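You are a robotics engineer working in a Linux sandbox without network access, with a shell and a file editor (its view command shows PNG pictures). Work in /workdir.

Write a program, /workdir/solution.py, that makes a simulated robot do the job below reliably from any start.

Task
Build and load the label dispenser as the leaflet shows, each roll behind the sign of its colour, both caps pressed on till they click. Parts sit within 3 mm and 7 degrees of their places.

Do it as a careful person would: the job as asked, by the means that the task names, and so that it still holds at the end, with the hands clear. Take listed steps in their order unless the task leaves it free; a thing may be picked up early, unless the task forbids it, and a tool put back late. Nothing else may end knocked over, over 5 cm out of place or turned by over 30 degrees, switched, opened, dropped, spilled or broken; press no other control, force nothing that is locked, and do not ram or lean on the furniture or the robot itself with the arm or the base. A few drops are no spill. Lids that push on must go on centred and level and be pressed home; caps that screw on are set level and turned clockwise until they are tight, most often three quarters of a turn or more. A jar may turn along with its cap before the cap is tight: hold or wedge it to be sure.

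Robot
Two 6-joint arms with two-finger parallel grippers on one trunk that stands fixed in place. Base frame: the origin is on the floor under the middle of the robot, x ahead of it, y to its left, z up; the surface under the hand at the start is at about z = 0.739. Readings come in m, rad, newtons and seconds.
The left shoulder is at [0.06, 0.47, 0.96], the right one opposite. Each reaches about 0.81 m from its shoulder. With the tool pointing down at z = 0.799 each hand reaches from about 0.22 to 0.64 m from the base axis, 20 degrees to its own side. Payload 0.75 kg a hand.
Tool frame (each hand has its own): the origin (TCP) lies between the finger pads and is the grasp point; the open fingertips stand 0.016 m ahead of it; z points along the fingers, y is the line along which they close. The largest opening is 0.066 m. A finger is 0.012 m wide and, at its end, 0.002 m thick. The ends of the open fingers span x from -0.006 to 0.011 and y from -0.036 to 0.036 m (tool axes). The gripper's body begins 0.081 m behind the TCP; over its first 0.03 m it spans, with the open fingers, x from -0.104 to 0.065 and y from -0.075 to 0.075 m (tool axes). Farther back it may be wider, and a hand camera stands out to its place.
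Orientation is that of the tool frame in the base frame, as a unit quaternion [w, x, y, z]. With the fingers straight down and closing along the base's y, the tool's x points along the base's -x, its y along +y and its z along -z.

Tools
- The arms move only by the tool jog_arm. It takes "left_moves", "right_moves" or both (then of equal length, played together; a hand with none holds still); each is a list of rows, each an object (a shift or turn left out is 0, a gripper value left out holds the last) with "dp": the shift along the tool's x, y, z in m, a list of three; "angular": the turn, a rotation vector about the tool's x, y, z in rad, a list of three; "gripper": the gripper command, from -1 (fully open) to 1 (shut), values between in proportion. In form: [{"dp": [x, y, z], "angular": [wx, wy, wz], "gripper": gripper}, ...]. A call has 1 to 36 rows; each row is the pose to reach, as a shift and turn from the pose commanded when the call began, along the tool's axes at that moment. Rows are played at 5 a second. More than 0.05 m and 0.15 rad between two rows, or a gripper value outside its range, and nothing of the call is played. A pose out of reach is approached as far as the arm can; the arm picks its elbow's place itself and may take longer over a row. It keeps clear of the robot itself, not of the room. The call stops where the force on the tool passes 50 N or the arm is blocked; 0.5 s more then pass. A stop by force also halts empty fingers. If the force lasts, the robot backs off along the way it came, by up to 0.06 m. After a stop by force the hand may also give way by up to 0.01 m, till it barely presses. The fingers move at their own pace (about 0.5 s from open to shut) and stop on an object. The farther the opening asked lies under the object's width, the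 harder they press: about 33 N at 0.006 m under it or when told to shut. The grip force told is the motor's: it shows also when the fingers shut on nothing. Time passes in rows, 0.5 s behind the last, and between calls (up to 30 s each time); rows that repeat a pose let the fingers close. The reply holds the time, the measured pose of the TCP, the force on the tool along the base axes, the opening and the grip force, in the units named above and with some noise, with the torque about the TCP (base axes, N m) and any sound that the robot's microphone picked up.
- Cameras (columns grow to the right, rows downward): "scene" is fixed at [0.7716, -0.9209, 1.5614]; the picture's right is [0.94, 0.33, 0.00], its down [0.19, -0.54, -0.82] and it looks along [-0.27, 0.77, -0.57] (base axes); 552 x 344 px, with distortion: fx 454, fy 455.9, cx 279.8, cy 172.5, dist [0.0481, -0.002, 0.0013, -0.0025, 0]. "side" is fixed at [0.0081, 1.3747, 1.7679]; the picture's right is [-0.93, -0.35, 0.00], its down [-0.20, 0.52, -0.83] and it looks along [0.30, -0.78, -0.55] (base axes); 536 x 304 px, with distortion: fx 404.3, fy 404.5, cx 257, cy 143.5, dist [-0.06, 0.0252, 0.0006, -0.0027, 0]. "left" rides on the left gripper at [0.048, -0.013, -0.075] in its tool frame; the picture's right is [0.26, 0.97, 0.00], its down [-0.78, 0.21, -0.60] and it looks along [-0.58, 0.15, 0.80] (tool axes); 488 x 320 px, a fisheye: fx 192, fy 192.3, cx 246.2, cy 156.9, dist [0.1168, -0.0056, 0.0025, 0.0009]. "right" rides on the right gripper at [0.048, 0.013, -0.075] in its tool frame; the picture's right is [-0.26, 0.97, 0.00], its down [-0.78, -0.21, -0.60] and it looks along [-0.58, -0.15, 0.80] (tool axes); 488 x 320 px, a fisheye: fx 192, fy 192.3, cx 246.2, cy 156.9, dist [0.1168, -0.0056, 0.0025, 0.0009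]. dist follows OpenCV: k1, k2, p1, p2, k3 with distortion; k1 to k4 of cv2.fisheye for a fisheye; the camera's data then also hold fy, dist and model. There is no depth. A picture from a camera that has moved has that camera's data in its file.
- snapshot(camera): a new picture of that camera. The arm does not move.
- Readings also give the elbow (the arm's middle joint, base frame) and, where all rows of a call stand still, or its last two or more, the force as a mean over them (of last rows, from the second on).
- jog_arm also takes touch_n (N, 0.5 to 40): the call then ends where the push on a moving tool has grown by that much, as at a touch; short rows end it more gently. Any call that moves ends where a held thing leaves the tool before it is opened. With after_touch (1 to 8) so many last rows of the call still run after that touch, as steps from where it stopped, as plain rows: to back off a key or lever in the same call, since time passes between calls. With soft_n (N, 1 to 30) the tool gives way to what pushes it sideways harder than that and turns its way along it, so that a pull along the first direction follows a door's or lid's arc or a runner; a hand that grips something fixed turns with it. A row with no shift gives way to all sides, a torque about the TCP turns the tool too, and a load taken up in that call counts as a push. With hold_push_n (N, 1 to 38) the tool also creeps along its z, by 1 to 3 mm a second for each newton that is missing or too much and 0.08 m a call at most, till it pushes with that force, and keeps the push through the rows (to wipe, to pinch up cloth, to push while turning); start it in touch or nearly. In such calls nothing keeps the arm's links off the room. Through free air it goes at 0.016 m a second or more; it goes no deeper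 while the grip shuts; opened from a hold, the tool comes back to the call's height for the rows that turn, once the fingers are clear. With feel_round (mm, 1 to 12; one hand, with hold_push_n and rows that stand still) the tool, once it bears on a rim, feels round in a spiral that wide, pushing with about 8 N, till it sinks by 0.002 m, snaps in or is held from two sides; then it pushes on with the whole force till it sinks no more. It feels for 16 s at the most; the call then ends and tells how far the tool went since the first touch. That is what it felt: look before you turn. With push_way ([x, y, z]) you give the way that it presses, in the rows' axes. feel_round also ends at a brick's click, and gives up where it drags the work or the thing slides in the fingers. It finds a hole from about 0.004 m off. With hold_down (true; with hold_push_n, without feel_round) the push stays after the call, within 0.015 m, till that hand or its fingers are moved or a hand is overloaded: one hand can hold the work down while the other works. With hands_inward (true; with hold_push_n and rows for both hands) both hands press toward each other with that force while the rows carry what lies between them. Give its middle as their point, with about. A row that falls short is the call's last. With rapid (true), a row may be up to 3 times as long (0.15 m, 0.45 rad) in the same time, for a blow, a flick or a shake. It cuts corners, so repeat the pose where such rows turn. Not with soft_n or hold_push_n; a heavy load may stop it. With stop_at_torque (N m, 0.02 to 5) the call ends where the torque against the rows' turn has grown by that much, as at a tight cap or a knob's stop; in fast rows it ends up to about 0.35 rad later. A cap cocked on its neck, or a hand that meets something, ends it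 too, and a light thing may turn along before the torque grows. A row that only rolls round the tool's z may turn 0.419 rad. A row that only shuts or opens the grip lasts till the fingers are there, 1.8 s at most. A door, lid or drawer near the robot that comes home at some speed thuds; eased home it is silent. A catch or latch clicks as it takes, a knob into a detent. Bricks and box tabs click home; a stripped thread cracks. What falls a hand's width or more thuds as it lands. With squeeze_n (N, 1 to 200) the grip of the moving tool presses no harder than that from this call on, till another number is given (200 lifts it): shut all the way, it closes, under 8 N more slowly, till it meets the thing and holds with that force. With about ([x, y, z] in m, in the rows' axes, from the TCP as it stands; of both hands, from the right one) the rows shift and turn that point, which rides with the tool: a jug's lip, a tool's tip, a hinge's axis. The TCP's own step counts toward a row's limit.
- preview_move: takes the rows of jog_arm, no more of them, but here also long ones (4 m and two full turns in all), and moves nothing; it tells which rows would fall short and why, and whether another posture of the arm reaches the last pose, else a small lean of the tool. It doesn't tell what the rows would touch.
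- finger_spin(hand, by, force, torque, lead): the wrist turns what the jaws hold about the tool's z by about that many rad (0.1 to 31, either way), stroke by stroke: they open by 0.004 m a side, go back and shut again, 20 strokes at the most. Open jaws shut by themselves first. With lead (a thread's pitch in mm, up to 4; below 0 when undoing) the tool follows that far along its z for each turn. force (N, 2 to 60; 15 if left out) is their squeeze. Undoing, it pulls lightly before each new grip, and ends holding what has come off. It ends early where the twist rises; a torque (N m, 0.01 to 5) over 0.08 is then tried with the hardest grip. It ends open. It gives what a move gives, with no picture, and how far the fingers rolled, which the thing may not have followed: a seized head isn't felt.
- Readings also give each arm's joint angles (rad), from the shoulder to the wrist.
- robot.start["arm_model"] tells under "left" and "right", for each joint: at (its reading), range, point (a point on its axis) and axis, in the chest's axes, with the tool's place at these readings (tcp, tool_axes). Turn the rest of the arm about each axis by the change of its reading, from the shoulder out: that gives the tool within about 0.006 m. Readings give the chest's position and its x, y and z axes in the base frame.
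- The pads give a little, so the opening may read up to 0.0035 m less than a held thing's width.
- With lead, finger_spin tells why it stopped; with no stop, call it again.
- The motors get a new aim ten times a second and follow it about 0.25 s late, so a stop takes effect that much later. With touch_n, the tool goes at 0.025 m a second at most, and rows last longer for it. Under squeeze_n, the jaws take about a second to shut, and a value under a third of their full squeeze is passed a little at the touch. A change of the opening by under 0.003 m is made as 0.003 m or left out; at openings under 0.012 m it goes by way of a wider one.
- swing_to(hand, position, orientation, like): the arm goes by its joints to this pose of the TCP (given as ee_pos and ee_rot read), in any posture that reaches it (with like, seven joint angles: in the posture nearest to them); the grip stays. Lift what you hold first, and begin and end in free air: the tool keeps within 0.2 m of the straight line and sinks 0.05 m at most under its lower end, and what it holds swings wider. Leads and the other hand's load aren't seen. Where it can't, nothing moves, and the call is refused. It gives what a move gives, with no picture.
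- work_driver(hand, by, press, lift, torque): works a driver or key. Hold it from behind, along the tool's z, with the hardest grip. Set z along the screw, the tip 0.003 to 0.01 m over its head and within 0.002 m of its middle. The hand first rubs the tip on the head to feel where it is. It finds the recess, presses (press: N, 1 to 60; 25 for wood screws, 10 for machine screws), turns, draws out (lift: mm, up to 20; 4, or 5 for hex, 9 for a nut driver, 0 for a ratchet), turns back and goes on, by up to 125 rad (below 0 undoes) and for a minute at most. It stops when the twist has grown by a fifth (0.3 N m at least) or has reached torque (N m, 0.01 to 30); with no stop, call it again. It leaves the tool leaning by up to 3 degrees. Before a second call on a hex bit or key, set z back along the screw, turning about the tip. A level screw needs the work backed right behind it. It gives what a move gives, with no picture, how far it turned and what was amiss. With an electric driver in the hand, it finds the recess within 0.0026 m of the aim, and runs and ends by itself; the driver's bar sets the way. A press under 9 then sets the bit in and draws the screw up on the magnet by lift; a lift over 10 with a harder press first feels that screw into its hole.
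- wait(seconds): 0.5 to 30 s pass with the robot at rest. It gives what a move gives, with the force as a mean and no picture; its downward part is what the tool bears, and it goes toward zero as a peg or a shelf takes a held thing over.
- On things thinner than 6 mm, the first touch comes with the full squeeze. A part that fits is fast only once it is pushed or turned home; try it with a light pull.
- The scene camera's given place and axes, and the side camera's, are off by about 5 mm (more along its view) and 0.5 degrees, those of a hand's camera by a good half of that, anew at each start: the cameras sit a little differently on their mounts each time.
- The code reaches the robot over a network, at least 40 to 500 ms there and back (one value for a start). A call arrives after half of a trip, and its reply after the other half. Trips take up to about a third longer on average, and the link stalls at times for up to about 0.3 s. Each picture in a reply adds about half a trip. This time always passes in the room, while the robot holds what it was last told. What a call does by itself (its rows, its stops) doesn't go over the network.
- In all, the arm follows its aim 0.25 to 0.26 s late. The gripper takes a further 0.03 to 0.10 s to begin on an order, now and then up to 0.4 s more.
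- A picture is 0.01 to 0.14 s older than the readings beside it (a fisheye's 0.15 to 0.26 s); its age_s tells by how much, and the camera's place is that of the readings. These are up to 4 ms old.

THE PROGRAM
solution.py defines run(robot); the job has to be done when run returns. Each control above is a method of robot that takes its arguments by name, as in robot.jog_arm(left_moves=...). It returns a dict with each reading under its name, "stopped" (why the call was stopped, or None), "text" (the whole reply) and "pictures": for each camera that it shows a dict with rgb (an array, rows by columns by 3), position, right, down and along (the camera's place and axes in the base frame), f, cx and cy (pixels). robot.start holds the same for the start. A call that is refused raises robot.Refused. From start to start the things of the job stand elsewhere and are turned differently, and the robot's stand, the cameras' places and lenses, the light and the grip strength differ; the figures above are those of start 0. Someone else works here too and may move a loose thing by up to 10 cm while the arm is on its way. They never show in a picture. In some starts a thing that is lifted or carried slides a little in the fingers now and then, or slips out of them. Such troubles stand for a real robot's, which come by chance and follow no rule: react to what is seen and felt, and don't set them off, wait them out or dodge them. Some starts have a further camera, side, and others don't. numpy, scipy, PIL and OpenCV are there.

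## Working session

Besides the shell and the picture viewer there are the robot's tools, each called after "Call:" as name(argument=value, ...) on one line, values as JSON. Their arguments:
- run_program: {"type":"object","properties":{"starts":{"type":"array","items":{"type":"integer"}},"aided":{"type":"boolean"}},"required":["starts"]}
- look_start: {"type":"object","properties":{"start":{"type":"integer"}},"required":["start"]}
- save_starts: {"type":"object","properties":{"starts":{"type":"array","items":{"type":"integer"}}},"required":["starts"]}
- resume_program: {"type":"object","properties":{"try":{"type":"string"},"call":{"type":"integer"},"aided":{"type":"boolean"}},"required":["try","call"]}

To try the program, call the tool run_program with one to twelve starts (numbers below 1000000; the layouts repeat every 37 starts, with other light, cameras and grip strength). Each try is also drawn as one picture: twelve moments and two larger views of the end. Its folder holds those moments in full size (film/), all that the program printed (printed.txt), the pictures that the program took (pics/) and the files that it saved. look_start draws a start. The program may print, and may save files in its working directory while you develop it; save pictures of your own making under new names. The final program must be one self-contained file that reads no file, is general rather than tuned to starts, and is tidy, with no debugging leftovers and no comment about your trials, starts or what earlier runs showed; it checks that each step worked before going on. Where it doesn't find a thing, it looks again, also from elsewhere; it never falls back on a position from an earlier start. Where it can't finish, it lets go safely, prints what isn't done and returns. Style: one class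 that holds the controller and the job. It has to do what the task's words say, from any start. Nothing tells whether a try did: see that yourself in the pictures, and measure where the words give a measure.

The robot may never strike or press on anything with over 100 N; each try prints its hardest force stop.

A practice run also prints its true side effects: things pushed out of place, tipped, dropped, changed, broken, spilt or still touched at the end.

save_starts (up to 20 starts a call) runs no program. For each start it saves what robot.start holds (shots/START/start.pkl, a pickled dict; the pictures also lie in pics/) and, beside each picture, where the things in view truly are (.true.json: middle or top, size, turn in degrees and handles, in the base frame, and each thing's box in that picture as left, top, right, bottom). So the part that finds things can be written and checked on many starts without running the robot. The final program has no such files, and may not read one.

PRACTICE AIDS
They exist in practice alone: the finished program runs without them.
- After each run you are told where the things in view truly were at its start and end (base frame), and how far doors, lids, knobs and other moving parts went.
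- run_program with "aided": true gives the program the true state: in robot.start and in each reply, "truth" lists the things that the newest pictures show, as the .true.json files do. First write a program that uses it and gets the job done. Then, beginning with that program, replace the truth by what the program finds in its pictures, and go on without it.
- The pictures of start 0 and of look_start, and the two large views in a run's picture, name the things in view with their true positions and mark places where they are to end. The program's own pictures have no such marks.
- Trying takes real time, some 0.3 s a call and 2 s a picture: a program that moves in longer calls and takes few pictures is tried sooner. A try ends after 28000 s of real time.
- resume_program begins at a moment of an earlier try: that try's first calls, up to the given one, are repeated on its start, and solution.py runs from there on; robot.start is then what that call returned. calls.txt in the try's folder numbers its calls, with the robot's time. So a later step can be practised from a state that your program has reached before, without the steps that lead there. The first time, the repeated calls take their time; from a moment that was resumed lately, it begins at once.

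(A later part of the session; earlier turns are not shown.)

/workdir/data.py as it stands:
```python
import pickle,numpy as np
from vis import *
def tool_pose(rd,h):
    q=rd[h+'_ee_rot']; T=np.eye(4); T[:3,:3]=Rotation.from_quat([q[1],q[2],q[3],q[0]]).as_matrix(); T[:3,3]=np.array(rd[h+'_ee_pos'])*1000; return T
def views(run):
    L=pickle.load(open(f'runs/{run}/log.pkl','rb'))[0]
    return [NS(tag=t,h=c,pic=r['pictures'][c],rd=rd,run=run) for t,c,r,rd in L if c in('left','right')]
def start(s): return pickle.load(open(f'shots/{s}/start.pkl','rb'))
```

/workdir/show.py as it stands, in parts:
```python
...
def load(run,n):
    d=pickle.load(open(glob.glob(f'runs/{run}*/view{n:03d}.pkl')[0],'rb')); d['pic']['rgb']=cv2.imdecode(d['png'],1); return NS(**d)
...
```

```bash
cd /workdir && cat job.py
```

```text
from kit import *
# ---------------------------------------------------------------- the job
class Dispenser:
    """Builds and loads the label dispenser. Poses are in the board's frame, in mm and rad."""

    def __init__(self, robot):
        self.robot, self.now = robot, robot.start
        self.origin = pose((465, 0, 752))
        arm_spread = [0.02, 0.015, 0.015, 0.05, 0.05, 0.06] + [1.5] * 3 + [0.005] * 3 + [2] * 3
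        self.errors = np.zeros(36)
        self.doubt = np.diag(np.array([10, 10, 10, 0.004, 0.004, 0.01] + arm_spread * 2) ** 2)
        self.arms = [NS(name=name, side=side, errors=slice(at, at + 15), local=pose(), part=None, opening=66.0,
                        way=np.zeros(6), learnt=np.zeros((3, 6)))
                     for name, side, at in (('left', 1, 6), ('right', -1, 21))]
        for arm in self.arms:
            arm.command = read_pose(self.now, arm.name)
            arm.q = joints(arm.name, arm.command)
            arm.mount = arm.nominal = inv(arm.command) @ camera_pose(self.now['pictures'][arm.name])
        self.things = {'board': NS(name='board', solids=BOARD, pose=pose(), steady=True, holder=None),
                       'base': NS(name='base', solids=BASE, pose=pose((40, 0, 0)), steady=True, holder=None)}
        self.parts = []
        for name, kind, start, anchor, place in parts_list():
            steady = name.split()[-1] not in ('roller', 'cap', 'roll')
            self.things[name] = NS(name=name, kind=kind, solids=kind.solids, pose=pose(start), anchor=anchor,
                                   place=pose(place), steady=steady, holder=None, hold=None, done=False)
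            self.parts.append(self.things[name])
        self.base_spread = np.array([1.5, 1.5, 0.1, 0.0005, 0.0005, 0.008])

    # ------------------------------------------------------------ where the tools truly are
    def model(self, arm, q, errors):
        """The tool's pose for joint readings q, given the errors of the board's place and of the arm."""
        own = errors[arm.errors]
        return inv(nudge(self.origin, errors[:6])) @ pose(own[12:]) @ nudge(chain(arm.name, q + own[:6])[0], own[6:12])

    def tool(self, arm, q=None):
        return self.model(arm, arm.q if q is None else q, self.errors) @ arm.local

    def solve(self, arm, T):
        """The joint readings at which the tool truly stands at the poses T."""
        own = self.errors[arm.errors]
        before = pose(-own[12:]) @ nudge(self.origin, self.errors[:6])
        return joints(arm.name, before @ T @ inv(pose(own[6:9], own[9:12]) @ arm.local)) - own[:6]

    def slopes(self, arm):
        """How the tool's pose changes, in its own axes, with each of the errors."""
        back, H = inv(self.model(arm, arm.q, self.errors)), np.zeros((6, 36))
        for k in (*range(6), *range(36)[arm.errors]):
            H[:, k] = twist(back @ self.model(arm, arm.q, self.errors + 1e-5 * np.eye(36)[k])) / 1e-5
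        return H

    def calibrate(self, arm, seen, cov):
        """Takes a seen pose of the tool into the estimate of the errors."""
        noise = cov + np.diag([0.35] * 3 + [0.0025] * 3) ** 2
        prior = self.errors
        for _ in range(2):
            H = self.slopes(arm)
            gain = self.doubt @ H.T @ inv(H @ self.doubt @ H.T + noise)
            miss = twist(inv(self.model(arm, arm.q, self.errors)) @ seen)
            self.errors = prior + gain @ (miss + H @ (self.errors - prior))
        self.doubt = self.doubt - gain @ H @ self.doubt
        self.doubt = (self.doubt + self.doubt.T) / 2
        arm.local = inv(self.model(arm, arm.q, self.errors)) @ seen

    # ------------------------------------------------------------ moving
    def call(self, control, **arguments):
        self.now = getattr(self.robot, control)(**arguments)
        for arm in self.arms:
            arm.q = joints(arm.name, read_pose(self.now, arm.name))
            if arm.part:
                arm.part.pose = self.tool(arm) @ arm.part.hold

    def sync(self, arm, T=None):
        """Commands a known pose, by default the present one, so that later rows count from it."""
        arm.command = chain(arm.name, arm.q + lag(arm.q)[0])[0] if T is None else T
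        arm.way = np.zeros(6)
        x, y, z, w = Rotation.from_matrix(arm.command[:3, :3]).as_quat()
        self.call('swing_to', hand=arm.name, position=(arm.command[:3, 3] / 1000).tolist(), orientation=[w, x, y, z],
                  like=list(self.now[arm.name + '_joint angles']))

    def send(self, arm, commands, opening=None):
        """Plays commanded poses (base frame) as rows."""
        poses = [arm.command]
        for T in commands:
            start, step = poses[-1], twist(inv(poses[-1]) @ T)
            count = int(max(np.linalg.norm(step[:3]) / 46, np.linalg.norm(step[3:]) / 0.14)) + 1
            poses += [nudge(start, step * (k + 1) / count) for k in range(count)]
        arm.opening = arm.opening if opening is None else opening
        for first in range(1, len(poses), 36):
            steps = [twist(inv(arm.command) @ T) for T in poses[first:first + 36]]
            rows = [dict(dp=(d[:3] / 1000).tolist(), angular=d[3:].tolist(), gripper=1 - arm.opening / 33) for d in steps]
            self.call('jog_arm', **{arm.name + '_moves': rows})
            arm.command = poses[first + len(rows) - 1]
            if self.now['stopped']:
                arm.command, arm.way = read_pose(self.now, arm.name), np.zeros(6)
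                raise RuntimeError(self.now['stopped'])

    def play(self, arm, path, opening=None, pace=30.0, learn=True, rest=2):
        """Runs the joints through the readings in path, each commanded ahead by its sag and friction."""
        commands, last = [], arm.q
        for goal in path:
            J = chain(arm.name, (last + goal) / 2)[1]
            lever = np.maximum(np.linalg.norm(J[:3], axis=0), 100)
            arm.way = np.where(np.abs(goal - last) * lever > 0.3, np.sign(goal - last), arm.way)
            motion = J @ (goal - last)
            count = int(max(np.linalg.norm(motion[:3]), 280 * np.linalg.norm(motion[3:])) / pace) + 1
            for q in np.linspace(last, goal, count + 1)[1:]:
                sag, friction = lag(q)
                ahead = sag + arm.way * friction + arm.learnt[arm.way.astype(int), range(6)]
                commands.append(chain(arm.name, q + ahead)[0])
            last = goal
        self.send(arm, commands + commands[-1:] * rest, opening)
        if learn:
            miss = np.clip(last - arm.q, -0.012, 0.012)
            arm.learnt = np.clip(arm.learnt + 0.15 * miss, -0.02, 0.02)
            arm.learnt[arm.way.astype(int), range(6)] += 0.25 * miss

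    def line(self, arm, T, **how):
        """Moves the tool straight to T."""
        start = self.tool(arm)
        step = twist(inv(start) @ T)
        count = int(max(np.linalg.norm(step[:3]) / 25, np.linalg.norm(step[3:]) / 0.1)) + 1
        self.play(arm, [self.solve(arm, nudge(start, step * (k + 1) / count)) for k in range(count)], **how)

    def settle(self, arm, T, within, tries=5):
        """Moves the tool to T again until it is no farther off than within, sideways."""
        for _ in range(tries):
            off = self.tool(arm)[:3, 3] - T[:3, 3]
            turn = np.linalg.norm(twist(inv(T) @ self.tool(arm))[3:])
            if np.hypot(*off[:2]) < within and abs(off[2]) < within + 0.8 and turn < 0.006 + 0.006 * within:
                return
            self.line(arm, T, pace=10)

    def bodies(self, arm=None, without=None):
        """What stands around an arm's tool, as (solids, pose) pairs."""
        return ([(t.solids, t.pose) for t in self.things.values() if t is not without]
                + [(gripper(round(self.width(other))).solids, self.tool(other)) for other in self.arms if other is not arm])

    def width(self, arm):
        return self.now[arm.name + '_gripper_width'] * 1000

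    def travel(self, arm, T, opening=None):
        """Moves the tool to T by a way high enough to clear everything."""
        points = gripper(round(max(self.width(arm), opening or 0))).points
        if arm.part:
            points = np.r_[points, apply(arm.part.hold, surface(arm.part.solids, 6))]
        around = self.bodies(arm, arm.part) + [(LEAFLET, pose())]
        start, best = self.tool(arm), (-np.inf, None)
        room = lambda q: clearance(apply(self.tool(arm, q), points), around, 18.0)
        goal = self.solve(arm, T)
        needed = min(room(arm.q), room(goal)) - 1
        for height in (0, 90, 120, 150, 180, 220, 260):
            tops = [self.solve(arm, pose((0, 0, max(height - end[2, 3], 0))) @ end) for end in (start, T)]
            tops = np.clip(tops, *(LIMITS + (-0.05, 0.02)).T)
            way = np.linspace(*tops, int(np.abs(tops[1] - tops[0]).max() / 0.04) + 2)
            least = min(room(q) for q in way)
            if least > best[0]:
                best = least, [*way[::3], tops[1], goal]
            if least >= max(needed, 15 if np.abs(goal - arm.q).max() > 0.25 else 0):
                break
        self.play(arm, best[1], opening, rest=3)

    def park(self, arm):
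        spot = inv(self.origin) @ pose((290, 440 * arm.side, 980)) @ DOWN
        if np.linalg.norm(self.tool(arm)[:3, 3] - spot[:3, 3]) > 30:
            self.travel(arm, spot)

    def grip(self, arm, opening):
        self.send(arm, [arm.command] * 2, opening)

    # ------------------------------------------------------------ seeing
    def find_board(self):
        """Finds the board in the pictures of the fixed cameras."""
        bodies, found = self.bodies()[:-2], []
        for name in ('scene', 'side'):
            for seed in range(4 if name in self.now['pictures'] else 0):
                pic = self.robot.snapshot(camera=name)['pictures'][name] if seed else self.now['pictures'][name]
                eye = camera_pose(pic)
                place = lambda z: inv(pose((465, 0, 752) + z[:3] * (70, 90, 10), z[3:] * (0.005, 0.005, 0.1))) @ eye
                camera, score = match_colours(make_view(pic), place(np.zeros(6)), bodies, place, seed=seed)
                if score > 0.55:
                    found.append(twist(eye @ inv(camera)))
                    break
        if not found:
            raise RuntimeError('the board is not in sight')
        x, y, z, _, _, yaw = np.mean(found, 0)
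        self.origin = pose((x, y, z), (0, 0, yaw))

    def look(self, arm):
        """Takes a picture with a hand's camera, and learns from it where the tool and the base are."""
        pic = self.robot.snapshot(camera=arm.name)['pictures'][arm.name]
        arm.q = joints(arm.name, camera_pose(pic) @ inv(arm.nominal))
        view = make_view(pic, arm.mount, self.width(arm) + 2 * bool(arm.part))
        view.arm, base, things = arm, self.things['base'], list(self.things.values())
        H = self.slopes(arm)
        spread = np.linalg.cholesky(2 * H @ self.doubt @ H.T + np.diag([0.8] * 3 + [0.006] * 3) ** 2)
        tool, bodies = self.model(arm, arm.q, self.errors), self.bodies(arm)
        used = [k for k, t in enumerate(things) if t.steady and not t.holder]
        room = [k for k in range(len(bodies)) if k >= len(things) or things[k] is not arm.part]
        for rough in (False, True)[int(np.abs(spread[3:]).max() > 0.025):]:
            guess = tool
            if rough:
                wide = spread + np.diag([2] * 3 + [0.01] * 3)
                guess = match_colours(view, tool @ arm.mount, bodies, lambda z: nudge(tool, wide @ z) @ arm.mount)[0] @ inv(arm.mount)
            view.camera = guess @ arm.mount
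            fit = track(view, bodies, used, [(room, guess, np.diag([4] * 3 + [0.025] * 3) if rough else spread),
                                             ([1], base.pose, np.diag(self.base_spread))], (10, 3, 2, 2)[1 - rough:])
            if fit.seen > 80 and fit.match > 0.5:
                self.calibrate(arm, guess @ inv(nudge(pose(), fit.twists[0])), fit.cov)
                base.pose = nudge(base.pose, fit.twists[1])
                break
        view.camera, view.fit = self.tool(arm) @ arm.mount, fit
        if arm.part:
            arm.part.pose = self.tool(arm) @ arm.part.hold
        return view

    def sight(self, view, part, frame, spread, reaches=(12, 3, 2, 2)):
        """Fits a part's pose to a view; it may be off by spread about frame. Tells whether it was seen."""
        k = list(self.things).index(part.name)
        fit = track(view, self.bodies(view.arm), [k], [([k], frame, np.diag(spread))], reaches)
        if fit.seen < 12 or fit.match < 0.45:
            return False
        part.pose = nudge(frame, fit.twists[0]) @ inv(frame) @ part.pose
        if part.holder:
            part.hold = inv(self.tool(part.holder)) @ part.pose
        return True

    def sight_held(self, arm, slack=1.0):
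        """Looks where the part lies between the fingers."""
        spread = [2 * slack, 0.3, 2 * slack, 0.008, 0.05 * slack, 0.008]
        return self.sight(self.look(arm), arm.part, self.tool(arm) @ pose(PINCH), spread)

    def survey(self):
        """Finds the board, the cameras' places on the hands and the errors of the arms."""
        self.find_board()
        for arm in self.arms:
            arm.mount = fit_mount(self.now['pictures'][arm.name], arm.nominal, self.width(arm))[0]
        for arm in self.arms:
            self.sync(arm)
        for arm in self.arms:
            self.park(arm)
        for arm in self.arms:
            for x, y, roll, pitch, yaw in ((-40, 170, 0.2, 0.2, 0), (-30, 70, 0.5, 0.45, -0.6), (-30, 260, -0.1, 0.3, 0.7)):
                place = pose((x, y * arm.side, 150), (-roll * arm.side, -pitch, 0))
                self.travel(arm, place @ pose(w=(0, 0, yaw * arm.side)) @ DOWN)
                self.look(arm)
            self.park(arm)

    # ------------------------------------------------------------ choosing grasps
    def target(self, part):
        return self.things[part.anchor].pose @ part.place

    def strain(self, arm, part, where, grasps):
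        """How awkward it is for an arm to hold a part at the poses where by grasps."""
        q = self.solve(arm, where @ grasps)
        margin = np.minimum(q - LIMITS[:, 0], LIMITS[:, 1] - q)
        cost = ((np.maximum((0.2, 0.1, 0.5, 0.3, 0.3, 0.2) - margin, 0) / (0.2, 0.1, 0.3, 0.2, 0.2, 0.2)) ** 2).sum(-1)
        lever = (inv(grasps) @ np.r_[part.kind.middle, 1])[..., :3] - PINCH
        torque = np.cross(lever, (where @ grasps)[..., 2, :3])[..., 1] * part.kind.weight
        return np.where(margin.min(-1) > 0, cost + (torque / 10) ** 2, np.inf)

    def choices(self, arm, part, where, grasps, widths, gap):
        """For each grasp, a floor to its cost at a resting pose, and a function that gives its cost and best turn."""
        rests = where @ part.kind.turns[:, None]
        T = rests @ grasps
        lean = np.arccos(np.clip(-T[..., 2, 2], -1, 1))
        camera = T[..., 2, :3] @ (48, 0, -75)
        cost = self.strain(arm, part, rests, grasps) + (lean / 0.6) ** 2 + (np.maximum(50 - camera, 0) / 30) ** 2
        cost[lean > 1.35] = np.inf
        around = self.bodies(None, part)[:-2] + [(part.solids, where), (LEAFLET, pose())]

        @lru_cache(None)
        def exact(n):
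            best, slack = (np.inf, 0), 0.0
            for k in np.argsort(cost[:, n]):
                if cost[k, n] >= best[0] - slack:
                    break
                slack += 0.25
                points = apply(T[k, n], gripper(int(min(widths[n] + gap, 66))).points)
                room = clearance(points, around[:-2] + around[-1:], 8.0)
                if room > 1 and clearance(points, around[-2:-1], 2.0) > 0.5:
                    best = min(best, (cost[k, n] + (8 - room) ** 2 / 12, k))
            return best
        return NS(floor=cost.min(0), exact=exact)

    def plan(self, part, goal):
        """The best way to bring a part to goal: by one hand, or by two that hand it over."""
        kind = part.kind
        ends = {arm.name: self.choices(arm, part, goal, kind.grasps, kind.widths, 6) for arm in self.arms}
        if part.holder:
            arm, grasps, widths = part.holder, inv(part.hold)[None], np.array([part.width])
            starts = [(arm, NS(floor=np.zeros(1), exact=lambda n: (0, 0)), self.choices(arm, part, goal, grasps, widths, 6))]
        else:
            grasps, widths = kind.grasps, kind.widths
            starts = [(arm, self.choices(arm, part, part.pose, grasps, widths, 12), ends[arm.name]) for arm in self.arms]
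        best = NS(cost=np.inf)
        for arm, start, end in starts:
            for n in np.argsort(start.floor + end.floor):
                if start.floor[n] + end.floor[n] >= best.cost:
                    break
                if end.exact(n)[0] + start.floor[n] < best.cost and start.exact(n)[0] + end.exact(n)[0] < best.cost:
                    best = NS(cost=start.exact(n)[0] + end.exact(n)[0], arm=arm, taker=None, width=widths[n],
                              grasp=kind.turns[start.exact(n)[1]] @ grasps[n], turn=kind.turns[end.exact(n)[1]])
        for arm, start, _ in starts if kind is not CAP else ():
            taker = self.arms[arm.side > 0]
            best = self.plan_handover(part, arm, start, grasps, widths, taker, ends[taker.name], best)
        return best

    def plan_handover(self, part, giver, start, grasps, widths, taker, end, best):
        """A better plan than best in which the giver hands the part to the taker, or else best."""
        kind, risk = part.kind, 3.0
        a, b = np.nonzero(start.floor[:, None] + end.floor + risk < best.cost)
        if not len(a):
            return best
        balls = np.array([(3, 0, 11, 1), (0, 0, -25, 1), (0, 0, -60, 1), (0, 0, -110, 1), (-69, 0, -115, 1), (0, 0, -190, 1)]).T
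        radii = np.array([6, 17, 24, 35, 35, 35])
        mine, theirs = (grasps @ balls)[:, :3], (kind.turns[:, None] @ kind.grasps @ balls)[:, :, :3]
        pairs = []
        for k in range(len(kind.turns)):
            gaps = np.linalg.norm(mine[a][..., None] - theirs[k, b][:, :, None], axis=1) - radii - radii[:, None]
            near = (np.maximum(np.array([16, 25, 30, 50, 50, 200]) - gaps.min(1), 0) / (8, 15, 20, 40, 40, 100)) ** 2
            fine = gaps.min((1, 2)) > 5
            pairs.append(np.c_[start.floor[a] + end.floor[b] + near.sum(1) + risk, a, b, np.full(len(a), k)][fine])
        pairs, tested = np.concatenate(pairs), 0
        for floor, *indices in pairs[np.argsort(pairs[:, 0])]:
            m, n, k = map(int, indices)
            if floor >= best.cost or tested > (400 if best.cost == np.inf else 40):
                break
            cost = floor + end.exact(n)[0] - end.floor[n]
            if cost >= best.cost or cost + start.exact(m)[0] - start.floor[m] >= best.cost:
                continue
            cost += start.exact(m)[0] - start.floor[m]
            tested += 1
            turn = kind.turns[start.exact(m)[1]]
            first, second = turn @ grasps[m], turn @ kind.turns[k] @ kind.grasps[n]
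            room = min(clearance(apply(second @ pose((0, 0, -back)), gripper(int(min(kind.widths[n] + 20, 66))).points),
                                 [(gripper(int(widths[m] + 8)).solids, first)]) for back in (0, 20))
            if room > 4:
                strain, meeting = self.meeting(part, giver, first, taker, second)
                cost += strain + (12 - room) ** 2 / 24
                if cost < best.cost:
                    best = NS(cost=cost, arm=giver, width=widths[m], grasp=first, taker=taker, meeting=meeting,
                              second=second, second_width=kind.widths[n])
        return best

    def meeting(self, part, giver, first, taker, second):
        """The easiest pose of a part in the air at which both hands can hold it, with its cost."""
        across = (apply(first, (0, 0, -HAND)) - apply(second, (0, 0, -HAND))) * giver.side
        level = pose(w=Rotation.align_vectors([(0, 1, 0)], [across])[0].as_rotvec()) @ pose(-(first + second)[:3, 3] / 2)
        where = inv(self.origin) @ meetings() @ pose((0, 0, 0)) @ level
        where[:, 2, 3] += 190 - apply(inv(self.origin), (0, 0, 0))[2]
        cost = self.strain(giver, part, where, first) + self.strain(taker, part, where, second)
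        for grasp in (first, second):
            T = where @ grasp
            cost += np.maximum(T[:, 2, 2] + 0.7, 0) + np.where(T[:, 2, 2] > 0.15, np.inf, 0)
        return cost.min(), where[cost.argmin()]

    # ------------------------------------------------------------ handling a part
    def backed(self, T, distance, part=None):
        """A grasp pose drawn back: upward between the fingers, or along them if the other hand holds the part."""
        way = -T[:3, 2] if part and part.holder else unit(np.array([0, 0, 1]) - T[2, 1] * T[:3, 1])
        return pose(way * distance) @ T

    def take(self, arm, part, grasp, width):
        """Closes an arm's fingers on a part, after looking where it is."""
        opening = min(width + 14, 66)
        self.travel(arm, self.backed(part.pose @ grasp, 50, part), min(width + 30, 66))
        spread = np.array([2, 2, 2, 0.02, 0.02, 0.02] if part.holder else [2.5, 2.5, 0.5, 0.005, 0.005, 0.02])
        if not self.sight(self.look(arm), part, part.pose, spread) and not part.holder:
            raise RuntimeError(f'the {part.name} is not where it was')
        self.line(arm, self.backed(part.pose @ grasp, 22, part), opening=opening, pace=15)
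        self.settle(arm, self.backed(part.pose @ grasp, 22, part), 1.5)
        self.sight(self.look(arm), part, part.pose, spread / 2)
        self.line(arm, part.pose @ grasp, pace=6)
        self.settle(arm, part.pose @ grasp, 1.2)
        self.grip(arm, 0)
        if not width - 4.5 < self.width(arm) < width + 2.5:
            self.grip(arm, opening)
            raise RuntimeError(f'the fingers missed the {part.name}')
        off = twist(inv(grasp) @ inv(part.pose) @ self.tool(arm)) * (1, 0, 1, 0, 1, 0)
        giver, part.holder, arm.part, part.width = part.holder, arm, part, width
        part.hold = inv(nudge(grasp, off))
        if giver:
            giver.part = None
            self.grip(giver, min(self.width(giver) + 18, 66))
            self.line(giver, self.tool(giver) @ pose((0, 0, -50)), pace=12)
            self.park(giver)
        else:
            self.line(arm, pose((0, 0, 25)) @ self.tool(arm), pace=6)
        self.sight_held(arm)
```

```bash
cd /workdir && cat dev.py show.py solution.py t_plan.py; ls runs runs/008_start0; cat runs/008_start0/printed.txt | head -120
```

```text
import sys; sys.path.insert(0,'/workdir')
import job, vis, time, pickle, traceback
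from job import *
np.set_printoptions(suppress=True,linewidth=200,precision=1)
def f6(d): return f'[{d[0]:.1f} {d[1]:.1f} {d[2]:.1f} | {d[3]*1e3:.0f} {d[4]*1e3:.0f} {d[5]*1e3:.0f}]'
class Dev(Dispenser):
    verbose=True
    def __init__(self,robot):
        super().__init__(robot); self.n=0; self.log=[]
    def say(self,*a):
        print(f"{self.now['t']:.0f}",*a,flush=True)
    def call(self,control,**kw):
        super().call(control,**kw)
        if self.now['stopped']: self.say('STOPPED',self.now['stopped'])
    def look(self,arm):
        before=self.tool(arm); v=super().look(arm); self.n+=1; v.n=self.n
        self.say(f'  look {self.n}',arm.name[0],v.fit.seen,round(v.fit.match,2),f6(twist(inv(before)@self.tool(arm))),'base',f6(twist(self.things['base'].pose)-[40,0,0,0,0,0]),f'w {self.width(arm):.1f}')
        self.keep(v); return v
    def keep(self,v):
        state={n:t.pose for n,t in self.things.items()}
        pickle.dump(dict(pic={k:x for k,x in v.pic.items() if k!='rgb'},png=cv2.imencode('.png',v.pic['rgb'])[1],camera=v.camera,state=state,hand=v.arm.name,mount=v.arm.mount,
            width=self.width(v.arm),held=v.arm.part and v.arm.part.name,tools=[(self.tool(a),self.width(a)) for a in self.arms],sights=getattr(v,'sights',[])),open(f'view{v.n:03d}.pkl','wb'))
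    def sight(self,view,part,frame,spread,*a,**k):
        before=part.pose; fits=[]; tr=job.track
        def spy(*a): fits.append(tr(*a)); return fits[-1]
        job.track=spy
        try: ok=super().sight(view,part,frame,spread,*a,**k)
        finally: job.track=tr
        self.say('    sight',part.name,ok,fits[-1].seen,round(fits[-1].match,2),f6(fits[-1].twists[0]),'at',f6(twist(part.pose)))
        view.sights=getattr(view,'sights',[])+[(part.name,before,frame,spread)]; self.keep(view); return ok
    def settle(self,arm,T,within,tries=5):
        t=[]; line=self.line
        off=lambda: f6(np.r_[self.tool(arm)[:3,3]-T[:3,3],twist(self.tool(arm)@inv(T))[3:]])
        t.append(off())
        def spy(*a,**k): line(*a,**k); t.append(off())
        self.line=spy
        try: return super().settle(arm,T,within,tries)
        finally: del self.line; self.say('    settle',*t)
    def plan(self,part,goal):
        t=time.time(); p=super().plan(part,goal); o=f'plan {part.name} {time.time()-t:.1f}s cost {p.cost:.1f}'
        if p.cost<np.inf: o+=f' {p.arm.name} at {apply(p.grasp,PINCH)} dir {(part.pose@p.grasp)[:2,2]*57} cam {(part.pose@p.grasp)[2,:3]@(48,0,-75):.0f}'+(f' HANDOVER {apply(p.second,PINCH)}' if p.taker else '')
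        self.say(o); return p
# show.py run n1 n2 ... : overlays of kept views -> v/a.png   (env S scale, C cols, R=1 raw, CROP=x0,y0,x1,y1 in flipped picture)
import sys,os,pickle,glob
from job import *
def load(run,n):
    d=pickle.load(open(glob.glob(f'runs/{run}*/view{n:03d}.pkl')[0],'rb')); d['pic']['rgb']=cv2.imdecode(d['png'],1); return NS(**d)
SOL={'board':BOARD,'base':BASE,**{n:k.solids for n,k,*_ in parts_list()}}
def scene(d):
    view=make_view(d.pic,d.mount,d.width); view.camera=d.camera
    T,w=d.tools[d.hand=='left']
    return view,[(SOL[n],T_) for n,T_ in d.state.items()]+[(gripper(round(w)).solids,T)]
def overlay(d,s,raw=False):
    view,bodies=scene(d)
    im=(255*(d.pic['rgb'][:,:,::-1]/255.)**.7).astype(np.uint8); im=cv2.resize(im,None,fx=s,fy=s,interpolation=cv2.INTER_CUBIC)
    for k,n in enumerate(d.state):
        if raw: break
        e=visible_edges(view,d.camera,bodies,k)
        if not len(e.P): continue
        uv=project(d.pic,apply(inv(d.camera)@bodies[k][1],e.P)); off,w=find_edges(view,uv,e.normal,e.contrast,2)
        for p,ok in zip(uv,(abs(off)<1)&(w>.3)):
            x,y=np.round((p+.5)*s-.5).astype(int); im[max(y,0):y+2,max(x,0):x+2]=((255,255,0) if n==d.held else (0,255,0)) if ok else (0,0,255)
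    im=im[::-1,::-1].copy()
    if 'CROP' in os.environ:
        x0,y0,x1,y1=(int(int(v)*s) for v in os.environ['CROP'].split(',')); im=im[y0:y1,x0:x1].copy()
    return im
if __name__=='__main__':
    s=float(os.environ.get('S',1.5)); c=int(os.environ.get('C',2)); ims=[]
    for n in sys.argv[2:]:
        im=overlay(load(sys.argv[1],int(n)),s,'R' in os.environ); cv2.putText(im,n,(4,16),0,.6,(255,255,255),2); ims.append(im)
    while len(ims)%c: ims.append(ims[0]*0)
    cv2.imwrite('v/a.png',np.vstack([np.hstack(ims[i:i+c]) for i in range(0,len(ims),c)]))
import sys; sys.path.insert(0,'/workdir')
from dev import *
def run(robot):
    d=Dev(robot); d.find_board(); L,R=d.arms
    for a in d.arms: d.sync(a)
    for a in d.arms: d.park(a)
    rng=np.random.default_rng(0); log=[]
    for arm in d.arms:
        T=pose((60,30*arm.side,110),(0,-.4,0))@DOWN
        d.travel(arm,T); q0=joints(arm.name,arm.command); qc=q0.copy()
        def note(tag): log.append(dict(h=arm.name,tag=tag,qc=qc.copy(),q=arm.q,j=np.array(d.now[arm.name+'_joint angles'])[[0,1,3,4,5,6]],T=read_pose(d.now,arm.name)))
        for i in range(10): d.send(arm,[arm.command]*2); note('zero')
        A=np.array([6,25,10,10,10,10])/1000
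        for i in range(110):
            m=rng.random(6)<.35; qc[m]=(q0+A*rng.uniform(-1,1,6))[m]
            d.send(arm,[chain(arm.name,qc)[0]]*2); note('step')
            if i%10==0: d.call('wait',seconds=1); note('wait')
            if i%22==0: log[-1]['cam']=camera_pose(robot.snapshot(camera=arm.name)['pictures'][arm.name])
        d.park(arm)
    pickle.dump(log,open('log.pkl','wb'))
from job import *
from data import start
from layouts import board
import time,sys
np.set_printoptions(suppress=True,linewidth=200,precision=0)
def desc(part,where,g):
    T=where@g; p=apply(g,PINCH)
    return f"({p[0]:.0f},{p[1]:.0f}) {'xyz'[np.abs(g[:3,1]).argmax()]} dir{(T[:2,2]*57).round()} cam{T[2,:3]@(48,0,-75):.0f}"
for s in map(int,sys.argv[1:]):
    d=Dispenser(NS(start=start(s))); c,a=board(s); d.origin=pose(c*1000,(0,0,a)); print(s,c*1000,round(np.degrees(a)))
    for p in d.parts:
        t=time.time(); pl=d.plan(p,d.target(p)); o=f'  {p.name:12s} {time.time()-t:.1f}s cost {pl.cost:.1f} '
        if pl.cost<np.inf:
            o+=pl.arm.name[0]+' '+desc(p,p.pose,pl.grasp)
            if pl.taker: o+=' => '+desc(p,pl.meeting,pl.grasp)+' | '+desc(p,pl.meeting,pl.second)
        print(o); p.pose=d.target(p)
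runs:
003_start3
004_start1
005_start8
006_start5
007_start3
008_start0
009_start5

runs/008_start0:
calls.txt
film
film.png
pics
printed.txt
solution.py
view001.pkl
view002.pkl
view003.pkl
view004.pkl
view005.pkl
view006.pkl
view007.pkl
view008.pkl
view009.pkl
view010.pkl
view011.pkl
view012.pkl
view013.pkl
view014.pkl
view015.pkl
view016.pkl
view017.pkl
18   look 1 l 1176 0.82 [-3.1 1.2 -11.2 | -8 17 -31] base [0.1 -0.2 -0.0 | 0 0 0] w 65.9
24   look 2 l 938 0.76 [0.5 0.7 0.0 | -2 -4 1] base [-0.1 0.1 -0.0 | 0 0 -1] w 65.9
31   look 3 l 638 0.83 [1.0 0.5 -0.4 | -5 2 0] base [-0.5 0.0 -0.0 | 0 0 -0] w 65.9
42   look 4 r 1005 0.78 [1.3 7.5 -2.2 | 33 -37 -133] base [0.2 0.4 -0.0 | 0 0 -1] w 65.9
47   look 5 r 768 0.76 [1.0 1.0 -0.6 | -2 -3 0] base [-0.2 -0.1 -0.1 | -0 0 -2] w 65.9
55   look 6 r 326 0.78 [-0.3 0.4 -0.1 | 1 4 -1] base [-0.2 0.0 -0.1 | -0 0 -2] w 65.9
61 plan divider 3 0.0s cost 0.3 left at [ 0. -0. 35.] dir [ 9.9 -0. ] cam 82
74   look 7 l 1083 0.82 [0.5 0.3 -0.1 | -2 -3 1] base [0.8 0.8 -0.1 | -0 0 -3] w 35.0
74     sight divider 3 True 89 0.84 [-0.7 0.1 -0.0 | 0 -0 -3] at [74.3 282.6 -0.0 | 0 -0 -3]
77     settle [1.2 -0.2 -0.0 | -1 -3 -1]
77   look 8 l 974 0.79 [0.3 0.1 -0.1 | -3 2 -3] base [1.0 0.7 -0.1 | 0 0 -2] w 19.0
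77     sight divider 3 True 97 0.54 [0.7 0.0 -0.0 | 0 0 1] at [75.0 282.6 -0.0 | 0 -0 -2]
80     settle [0.4 0.4 0.5 | -1 -6 2]
84   look 9 l 913 0.83 [0.2 0.2 0.3 | -2 1 -1] base [1.0 0.7 -0.1 | 0 0 -2] w 4.0
84     sight divider 3 True 82 0.51 [-0.2 -0.1 -0.6 | 8 -5 1] at [73.0 282.8 22.0 | 7 7 -4]
90   look 10 l 960 0.79 [0.7 0.1 -0.9 | -3 2 -3] base [-0.3 0.0 -0.1 | 0 0 -1] w 4.0
90     sight divider 3 True 93 0.71 [0.2 0.0 0.0 | -4 7 -2] at [0.8 70.3 128.8 | -3 -3 7]
99   look 11 r 749 0.8 [0.6 -0.3 -0.0 | -3 0 -7] base [-0.6 -0.2 -0.2 | -0 0 -2] w 65.9
108 plan divider 3 0.0s cost 0.2 left at [ 0.5 -0.  34.3] dir [10.1 -0.2] cam 82
111   look 12 l 1070 0.81 [0.6 0.2 -0.2 | -1 1 -0] base [-0.0 -0.1 -0.1 | -0 0 1] w 4.0
111     sight divider 3 True 87 0.76 [-0.1 0.1 1.2 | 1 8 -1] at [63.2 30.0 45.4 | 3 -6 4]
121     settle [-1.0 -0.1 17.5 | 3 -6 3] [-0.8 0.5 -1.6 | 2 2 0] [-0.3 0.6 -1.2 | 4 6 -4] [-0.1 0.1 -1.8 | -2 2 -2] [1.0 -0.6 0.7 | -1 -2 4] [0.4 -1.2 1.1 | -0 -6 -2]
121   look 13 l 962 0.8 [0.5 -0.1 -0.1 | -3 2 -1] base [0.1 -0.2 -0.1 | -0 0 -0] w 4.0
121     sight divider 3 True 88 0.79 [-0.0 -0.0 0.1 | 0 -0 0] at [65.1 28.6 29.0 | -4 -7 -1]
130     settle [0.7 -1.0 7.1 | -3 -7 -0] [-1.1 2.4 -1.4 | 6 4 -3] [-0.2 1.4 -1.4 | 2 2 -3] [-0.6 0.1 -0.3 | -1 2 7] [-0.6 -1.1 -0.4 | -4 3 0] [-1.0 -0.7 1.4 | -4 1 -8]
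130   look 14 l 963 0.82 [0.2 0.0 0.2 | -2 0 -2] base [-0.0 -0.2 -0.1 | -0 0 1] w 4.0
130     sight divider 3 True 89 0.8 [-0.0 0.0 0.2 | 1 0 -0] at [63.4 28.8 23.0 | -5 0 -6]
139     settle [-0.6 -0.8 1.1 | -5 0 -7] [0.5 -0.3 0.9 | 0 -4 2] [-0.8 2.1 -2.0 | 7 6 1] [0.4 0.8 0.1 | 2 2 0] [0.7 0.5 0.2 | 0 0 0] [0.8 -0.6 1.2 | -2 -2 2]
139   look 15 l 952 0.81 [0.6 -0.2 -0.3 | -3 2 0] base [0.1 -0.1 -0.1 | -0 0 1] w 4.0
139     sight divider 3 True 88 0.8 [-0.0 0.0 0.0 | -1 -1 -0] at [65.4 29.2 23.5 | -6 -2 3]
141     settle [1.2 -0.4 1.6 | -6 -2 2] [0.4 0.1 0.4 | -3 -0 1]
143 11 [-0.3 -0.3 11.7 | -0 -0 -1] [-3.4, 3.6, 2.9]
145 8 [0.6 -0.7 8.8 | -2 -0 -1] [-1.0, 0.6, 2.2]
146 5 [0.6 -1.1 8.7 | -5 0 4] [-2.4, 1.2, 5.5]
148 2 [0.9 -1.3 8.4 | -5 -2 5] [2.9, -2.9, 11.4]
148   look 16 l 940 0.8 [0.2 -0.2 -0.2 | -2 3 1] base [0.1 0.0 -0.1 | -1 0 0] w 4.0
148     sight divider 3 True 65 0.79 [0.1 0.1 -0.1 | 4 3 -1] at [65.3 28.8 16.6 | -3 -8 5]
154   look 17 l 1097 0.76 [0.6 2.0 -0.2 | 0 3 2] base [0.6 -1.3 0.0 | -0 0 -1] w 20.0
154     sight divider 3 True 103 0.82 [0.0 -0.1 -3.2 | -1 -1 -3] at [64.9 28.8 13.4 | -3 -9 -0]
```

View /workdir/start0/pics/000_scene.png

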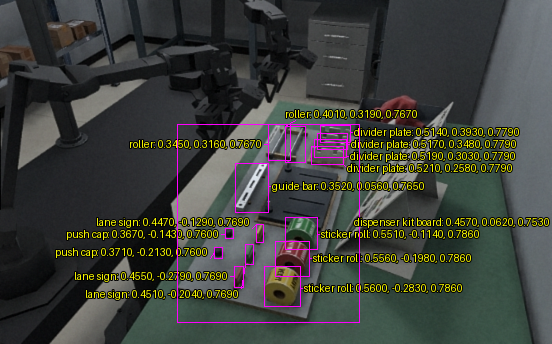

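```bash
cd /workdir && head -12 runs/008_start0/calls.txt | cut -c1-200; tail -3 runs/008_start0/calls.txt | cut -c1-200; cat runs/008_start0/solution.py; python3 - <<'E'
from data import start
s=start(0); print([k for k in s]); print(s['text'][:1500])
import json; t=json.load(open('shots/0/pics/000_scene.true.json')); print(t if isinstance(t,dict) else t[:3])
E
```

```text
1 2.2 s swing_to
2 3.5 s swing_to
3 8.2 s jog_arm
4 13.8 s jog_arm
5 18.0 s jog_arm
6 18.6 s snapshot
7 23.5 s jog_arm
8 24.1 s snapshot
9 31.3 s jog_arm
10 31.9 s snapshot
11 36.8 s jog_arm
12 42.0 s jog_arm
60 152.1 s jog_arm
61 154.0 s jog_arm
62 154.6 s snapshot
import sys; sys.path.insert(0,'/workdir')
from dev import *
def run(robot):
    d=Dev(robot); d.survey()
    L,R=d.arms
    part=d.things['divider 3']
    p=d.plan(part,d.target(part)); d.take(p.arm,part,p.grasp,p.width)
    # show it to the other hand
    d.travel(L,pose((0,70,130))@inv(part.hold)); d.sight_held(L)
    cam=pose((0,-30,140),(np.radians(80),0,0))@pose(w=(0,0,np.pi/2))@DOWN
    for T in (pose((0,-10,125),(np.radians(50),0,0))@pose(w=(0,0,np.pi/2))@DOWN,):
        d.travel(R,T); d.look(R)
    d.park(R)
    p=d.plan(part,d.target(part))
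    goal=lambda z: pose((0,0,z))@d.target(part)@p.turn@inv(part.hold)
    d.travel(L,goal(40)); d.sight_held(L)
    for z in (20,14,14):
        d.settle(L,goal(z),.5); d.sight_held(L,.5)
    d.settle(L,goal(14),.5)
    for z in np.arange(11,-14,-3):
        d.line(L,goal(z),learn=False); off=twist(inv(d.target(part)@p.turn)@part.pose); F=d.now['left_wrist_force']
        d.say(z,f6(off),F)
        if off[2]-z>4: break
    d.sight_held(L); d.line(L,d.tool(L),learn=False)
    d.grip(L,20); part.holder=L.part=None
    d.line(L,pose((0,0,40))@d.tool(L)); d.sight(d.look(L),part,part.pose,[1,1,3,.02,.02,.02])
['stopped', 'text', 't', 'left_ee_pos', 'left_ee_rot', 'left_wrist_force', 'left_ft_torque', 'left_gripper_width', 'left_gripper_force', 'left_joint angles', 'left_elbow', 'right_ee_pos', 'right_ee_rot', 'right_wrist_force', 'right_ft_torque', 'right_gripper_width', 'right_gripper_force', 'right_joint angles', 'right_elbow', 'chest position', 'chest axes', 'pictures', 'arm_model']
t: 0.0
left_ee_pos: [0.3689, 0.195, 0.9963]
left_ee_rot: [-0.006, 0.001, 1.0, 0.007]
left_wrist_force: [0.6, -0.3, 0.9]
left_ft_torque: [0.01, 0.01, -0.01]
left_gripper_width: 0.0659
left_gripper_force: 0.0
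left_joint angles: [0.728, 0.209, 0.0, 1.511, -0.002, 1.438, 0.724]
left_elbow: [0.1499, 0.39, 1.241]
right_ee_pos: [0.3371, -0.1008, 1.002]
right_ee_rot: [-0.005, -0.003, 1.0, -0.006]
right_wrist_force: [1.0, -0.6, -0.2]
right_ft_torque: [0.0, 0.02, 0.0]
right_gripper_width: 0.0659
right_gripper_force: 0.1
right_joint angles: [0.927, 0.375, 0.0, 1.248, 0.002, 1.536, 0.922]
right_elbow: [0.159, -0.3379, 1.2169]
chest position: [-0.0001, -0.0, 0.96]
chest axes: [[1.0, 0.0, 0.0], [0.0, 1.0, 0.0], [0.0, 0.0, 1.0]]
{'time_s': 0.0, 'things': [{'name': 'divider plate', 'centre': [0.514, 0.393, 0.779], 'size': [0.005, 0.1, 0.055], 'yaw': -87.0, 'tilt': 0, 'foot_top_z': [0.751, 0.806], 'box': [320, 125, 350, 142]}, {'name': 'divider plate', 'centre': [0.517, 0.348, 0.779], 'size': [0.005, 0.1, 0.055], 'yaw': -87.0, 'tilt': 0, 'foot_top_z': [0.751, 0.806], 'box': [317, 133, 347, 149]}, {'name': 'divider plate', 'centre': [0.519, 0.303, 0.779], 'size': [0.005, 0.1, 0.055], 'yaw': -87.0, 'tilt': 0, 'foot_top_z': [0.751, 0.806], 'box': [314, 139, 346, 157]}, {'name': 'divider plate', 'centre': [0.521, 0.258, 0.779], 'size': [0.005, 0.1, 0.055], 'yaw': -87.0, 'tilt': 0, 'foot_top_z': [0.751, 0.806], 'box': [311, 146, 343, 164]}, {'name': 'roller', 'centre': [0.345, 0.316, 0.767], 'size': [0.208, 0.018, 0.018], 'yaw': -87.0, 'tilt': 0, 'foot_top_z': [0.758, 0.776], 'box': [268, 124, 290, 160]}, {'name': 'roller', 'centre': [0.401, 0.319, 0.767], 'size': [0.208, 0.018, 0.018], 'yaw': -87.0, 'tilt': 0, 'foot_top_z': [0.758, 0.776], 'box': [285, 126, 305, 162]}, {'name': 'sticker roll', 'centre': [0.556, -0.198, 0.786], 'size': [0.046, 0.069, 0.069], 'yaw': -87.0, 'tilt': 0, 'foot_top_z': [0.751, 0.82], 'box': [275, 241, 309, 276]}, {'name': 'lane sign', 'centre': [0.455, -0.279, 0.769],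 'size': [0.036, 0.006, 0.035], 'yaw': -87.0, 'tilt': 0, 'foot_top_z': [0.751, 0.786], 'box': [234, 266, 243, 287]}, {'name': 'sticker roll', 'centre': [0.56, -0.283, 0.786], 'size': [0.046, 0.069, 0.069], 'yaw': -87.0, 'tilt': 0, 'foot_top_z': [0.751, 0.82], 'box': [264, 266, 300, 306]}, {'name': 'lane sign', 'centre': [0.447, -0.129, 0.769], 'size': [0.036, 0.006, 0.035], 'yaw': -87.0, 'tilt': 0, 'foot_top_z': [0.751, 0.786], 'box': [256, 224, 263, 242]}, {'name': 'sticker roll', 'centre': [0.551, -0.114, 0.786], 'size': [0.046, 0.069, 0.069], 'yaw': -87.0, 'tilt': 0, 'foot_top_z': [0.751, 0.82], 'box': [285, 217, 317, 249]}, {'name': 'lane sign', 'centre': [0.451, -0.204, 0.769], 'size': [0.036, 0.006, 0.035], 'yaw': -87.0, 'tilt': 0, 'foot_top_z': [0.751, 0.786], 'box': [245, 244, 253, 264]}, {'name': 'guide bar', 'centre': [0.352, 0.056, 0.765], 'size': [0.22, 0.024, 0.012], 'yaw': -87.0, 'tilt': 0, 'foot_top_z': [0.759, 0.771], 'box': [235, 163, 268, 212]}, {'name': 'push cap', 'centre': [0.367, -0.143, 0.76], 'size': [0.019, 0.019, 0.018], 'yaw': -87.0, 'tilt': 0, 'foot_top_z': [0.751, 0.769], 'box': [225, 228, 233, 238]}, {'name': 'push cap', 'centre': [0.371, -0.213, 0.76], 'size': [0.019, 0.019, 0.018], 'yaw': -87.0, 'tilt': 0, 'foot_top_z': [0.751, 0.769], 'box': [214, 247, 222, 258]}, {'name': 'dispenser kit board', 'centre': [0.457, 0.062, 0.753], 'size': [0.78, 0.3, 0.028], 'yaw': -87.0, 'tilt': 0, 'foot_top_z': [0.739, 0.767], 'box': [177, 124, 359, 322]}]}
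```

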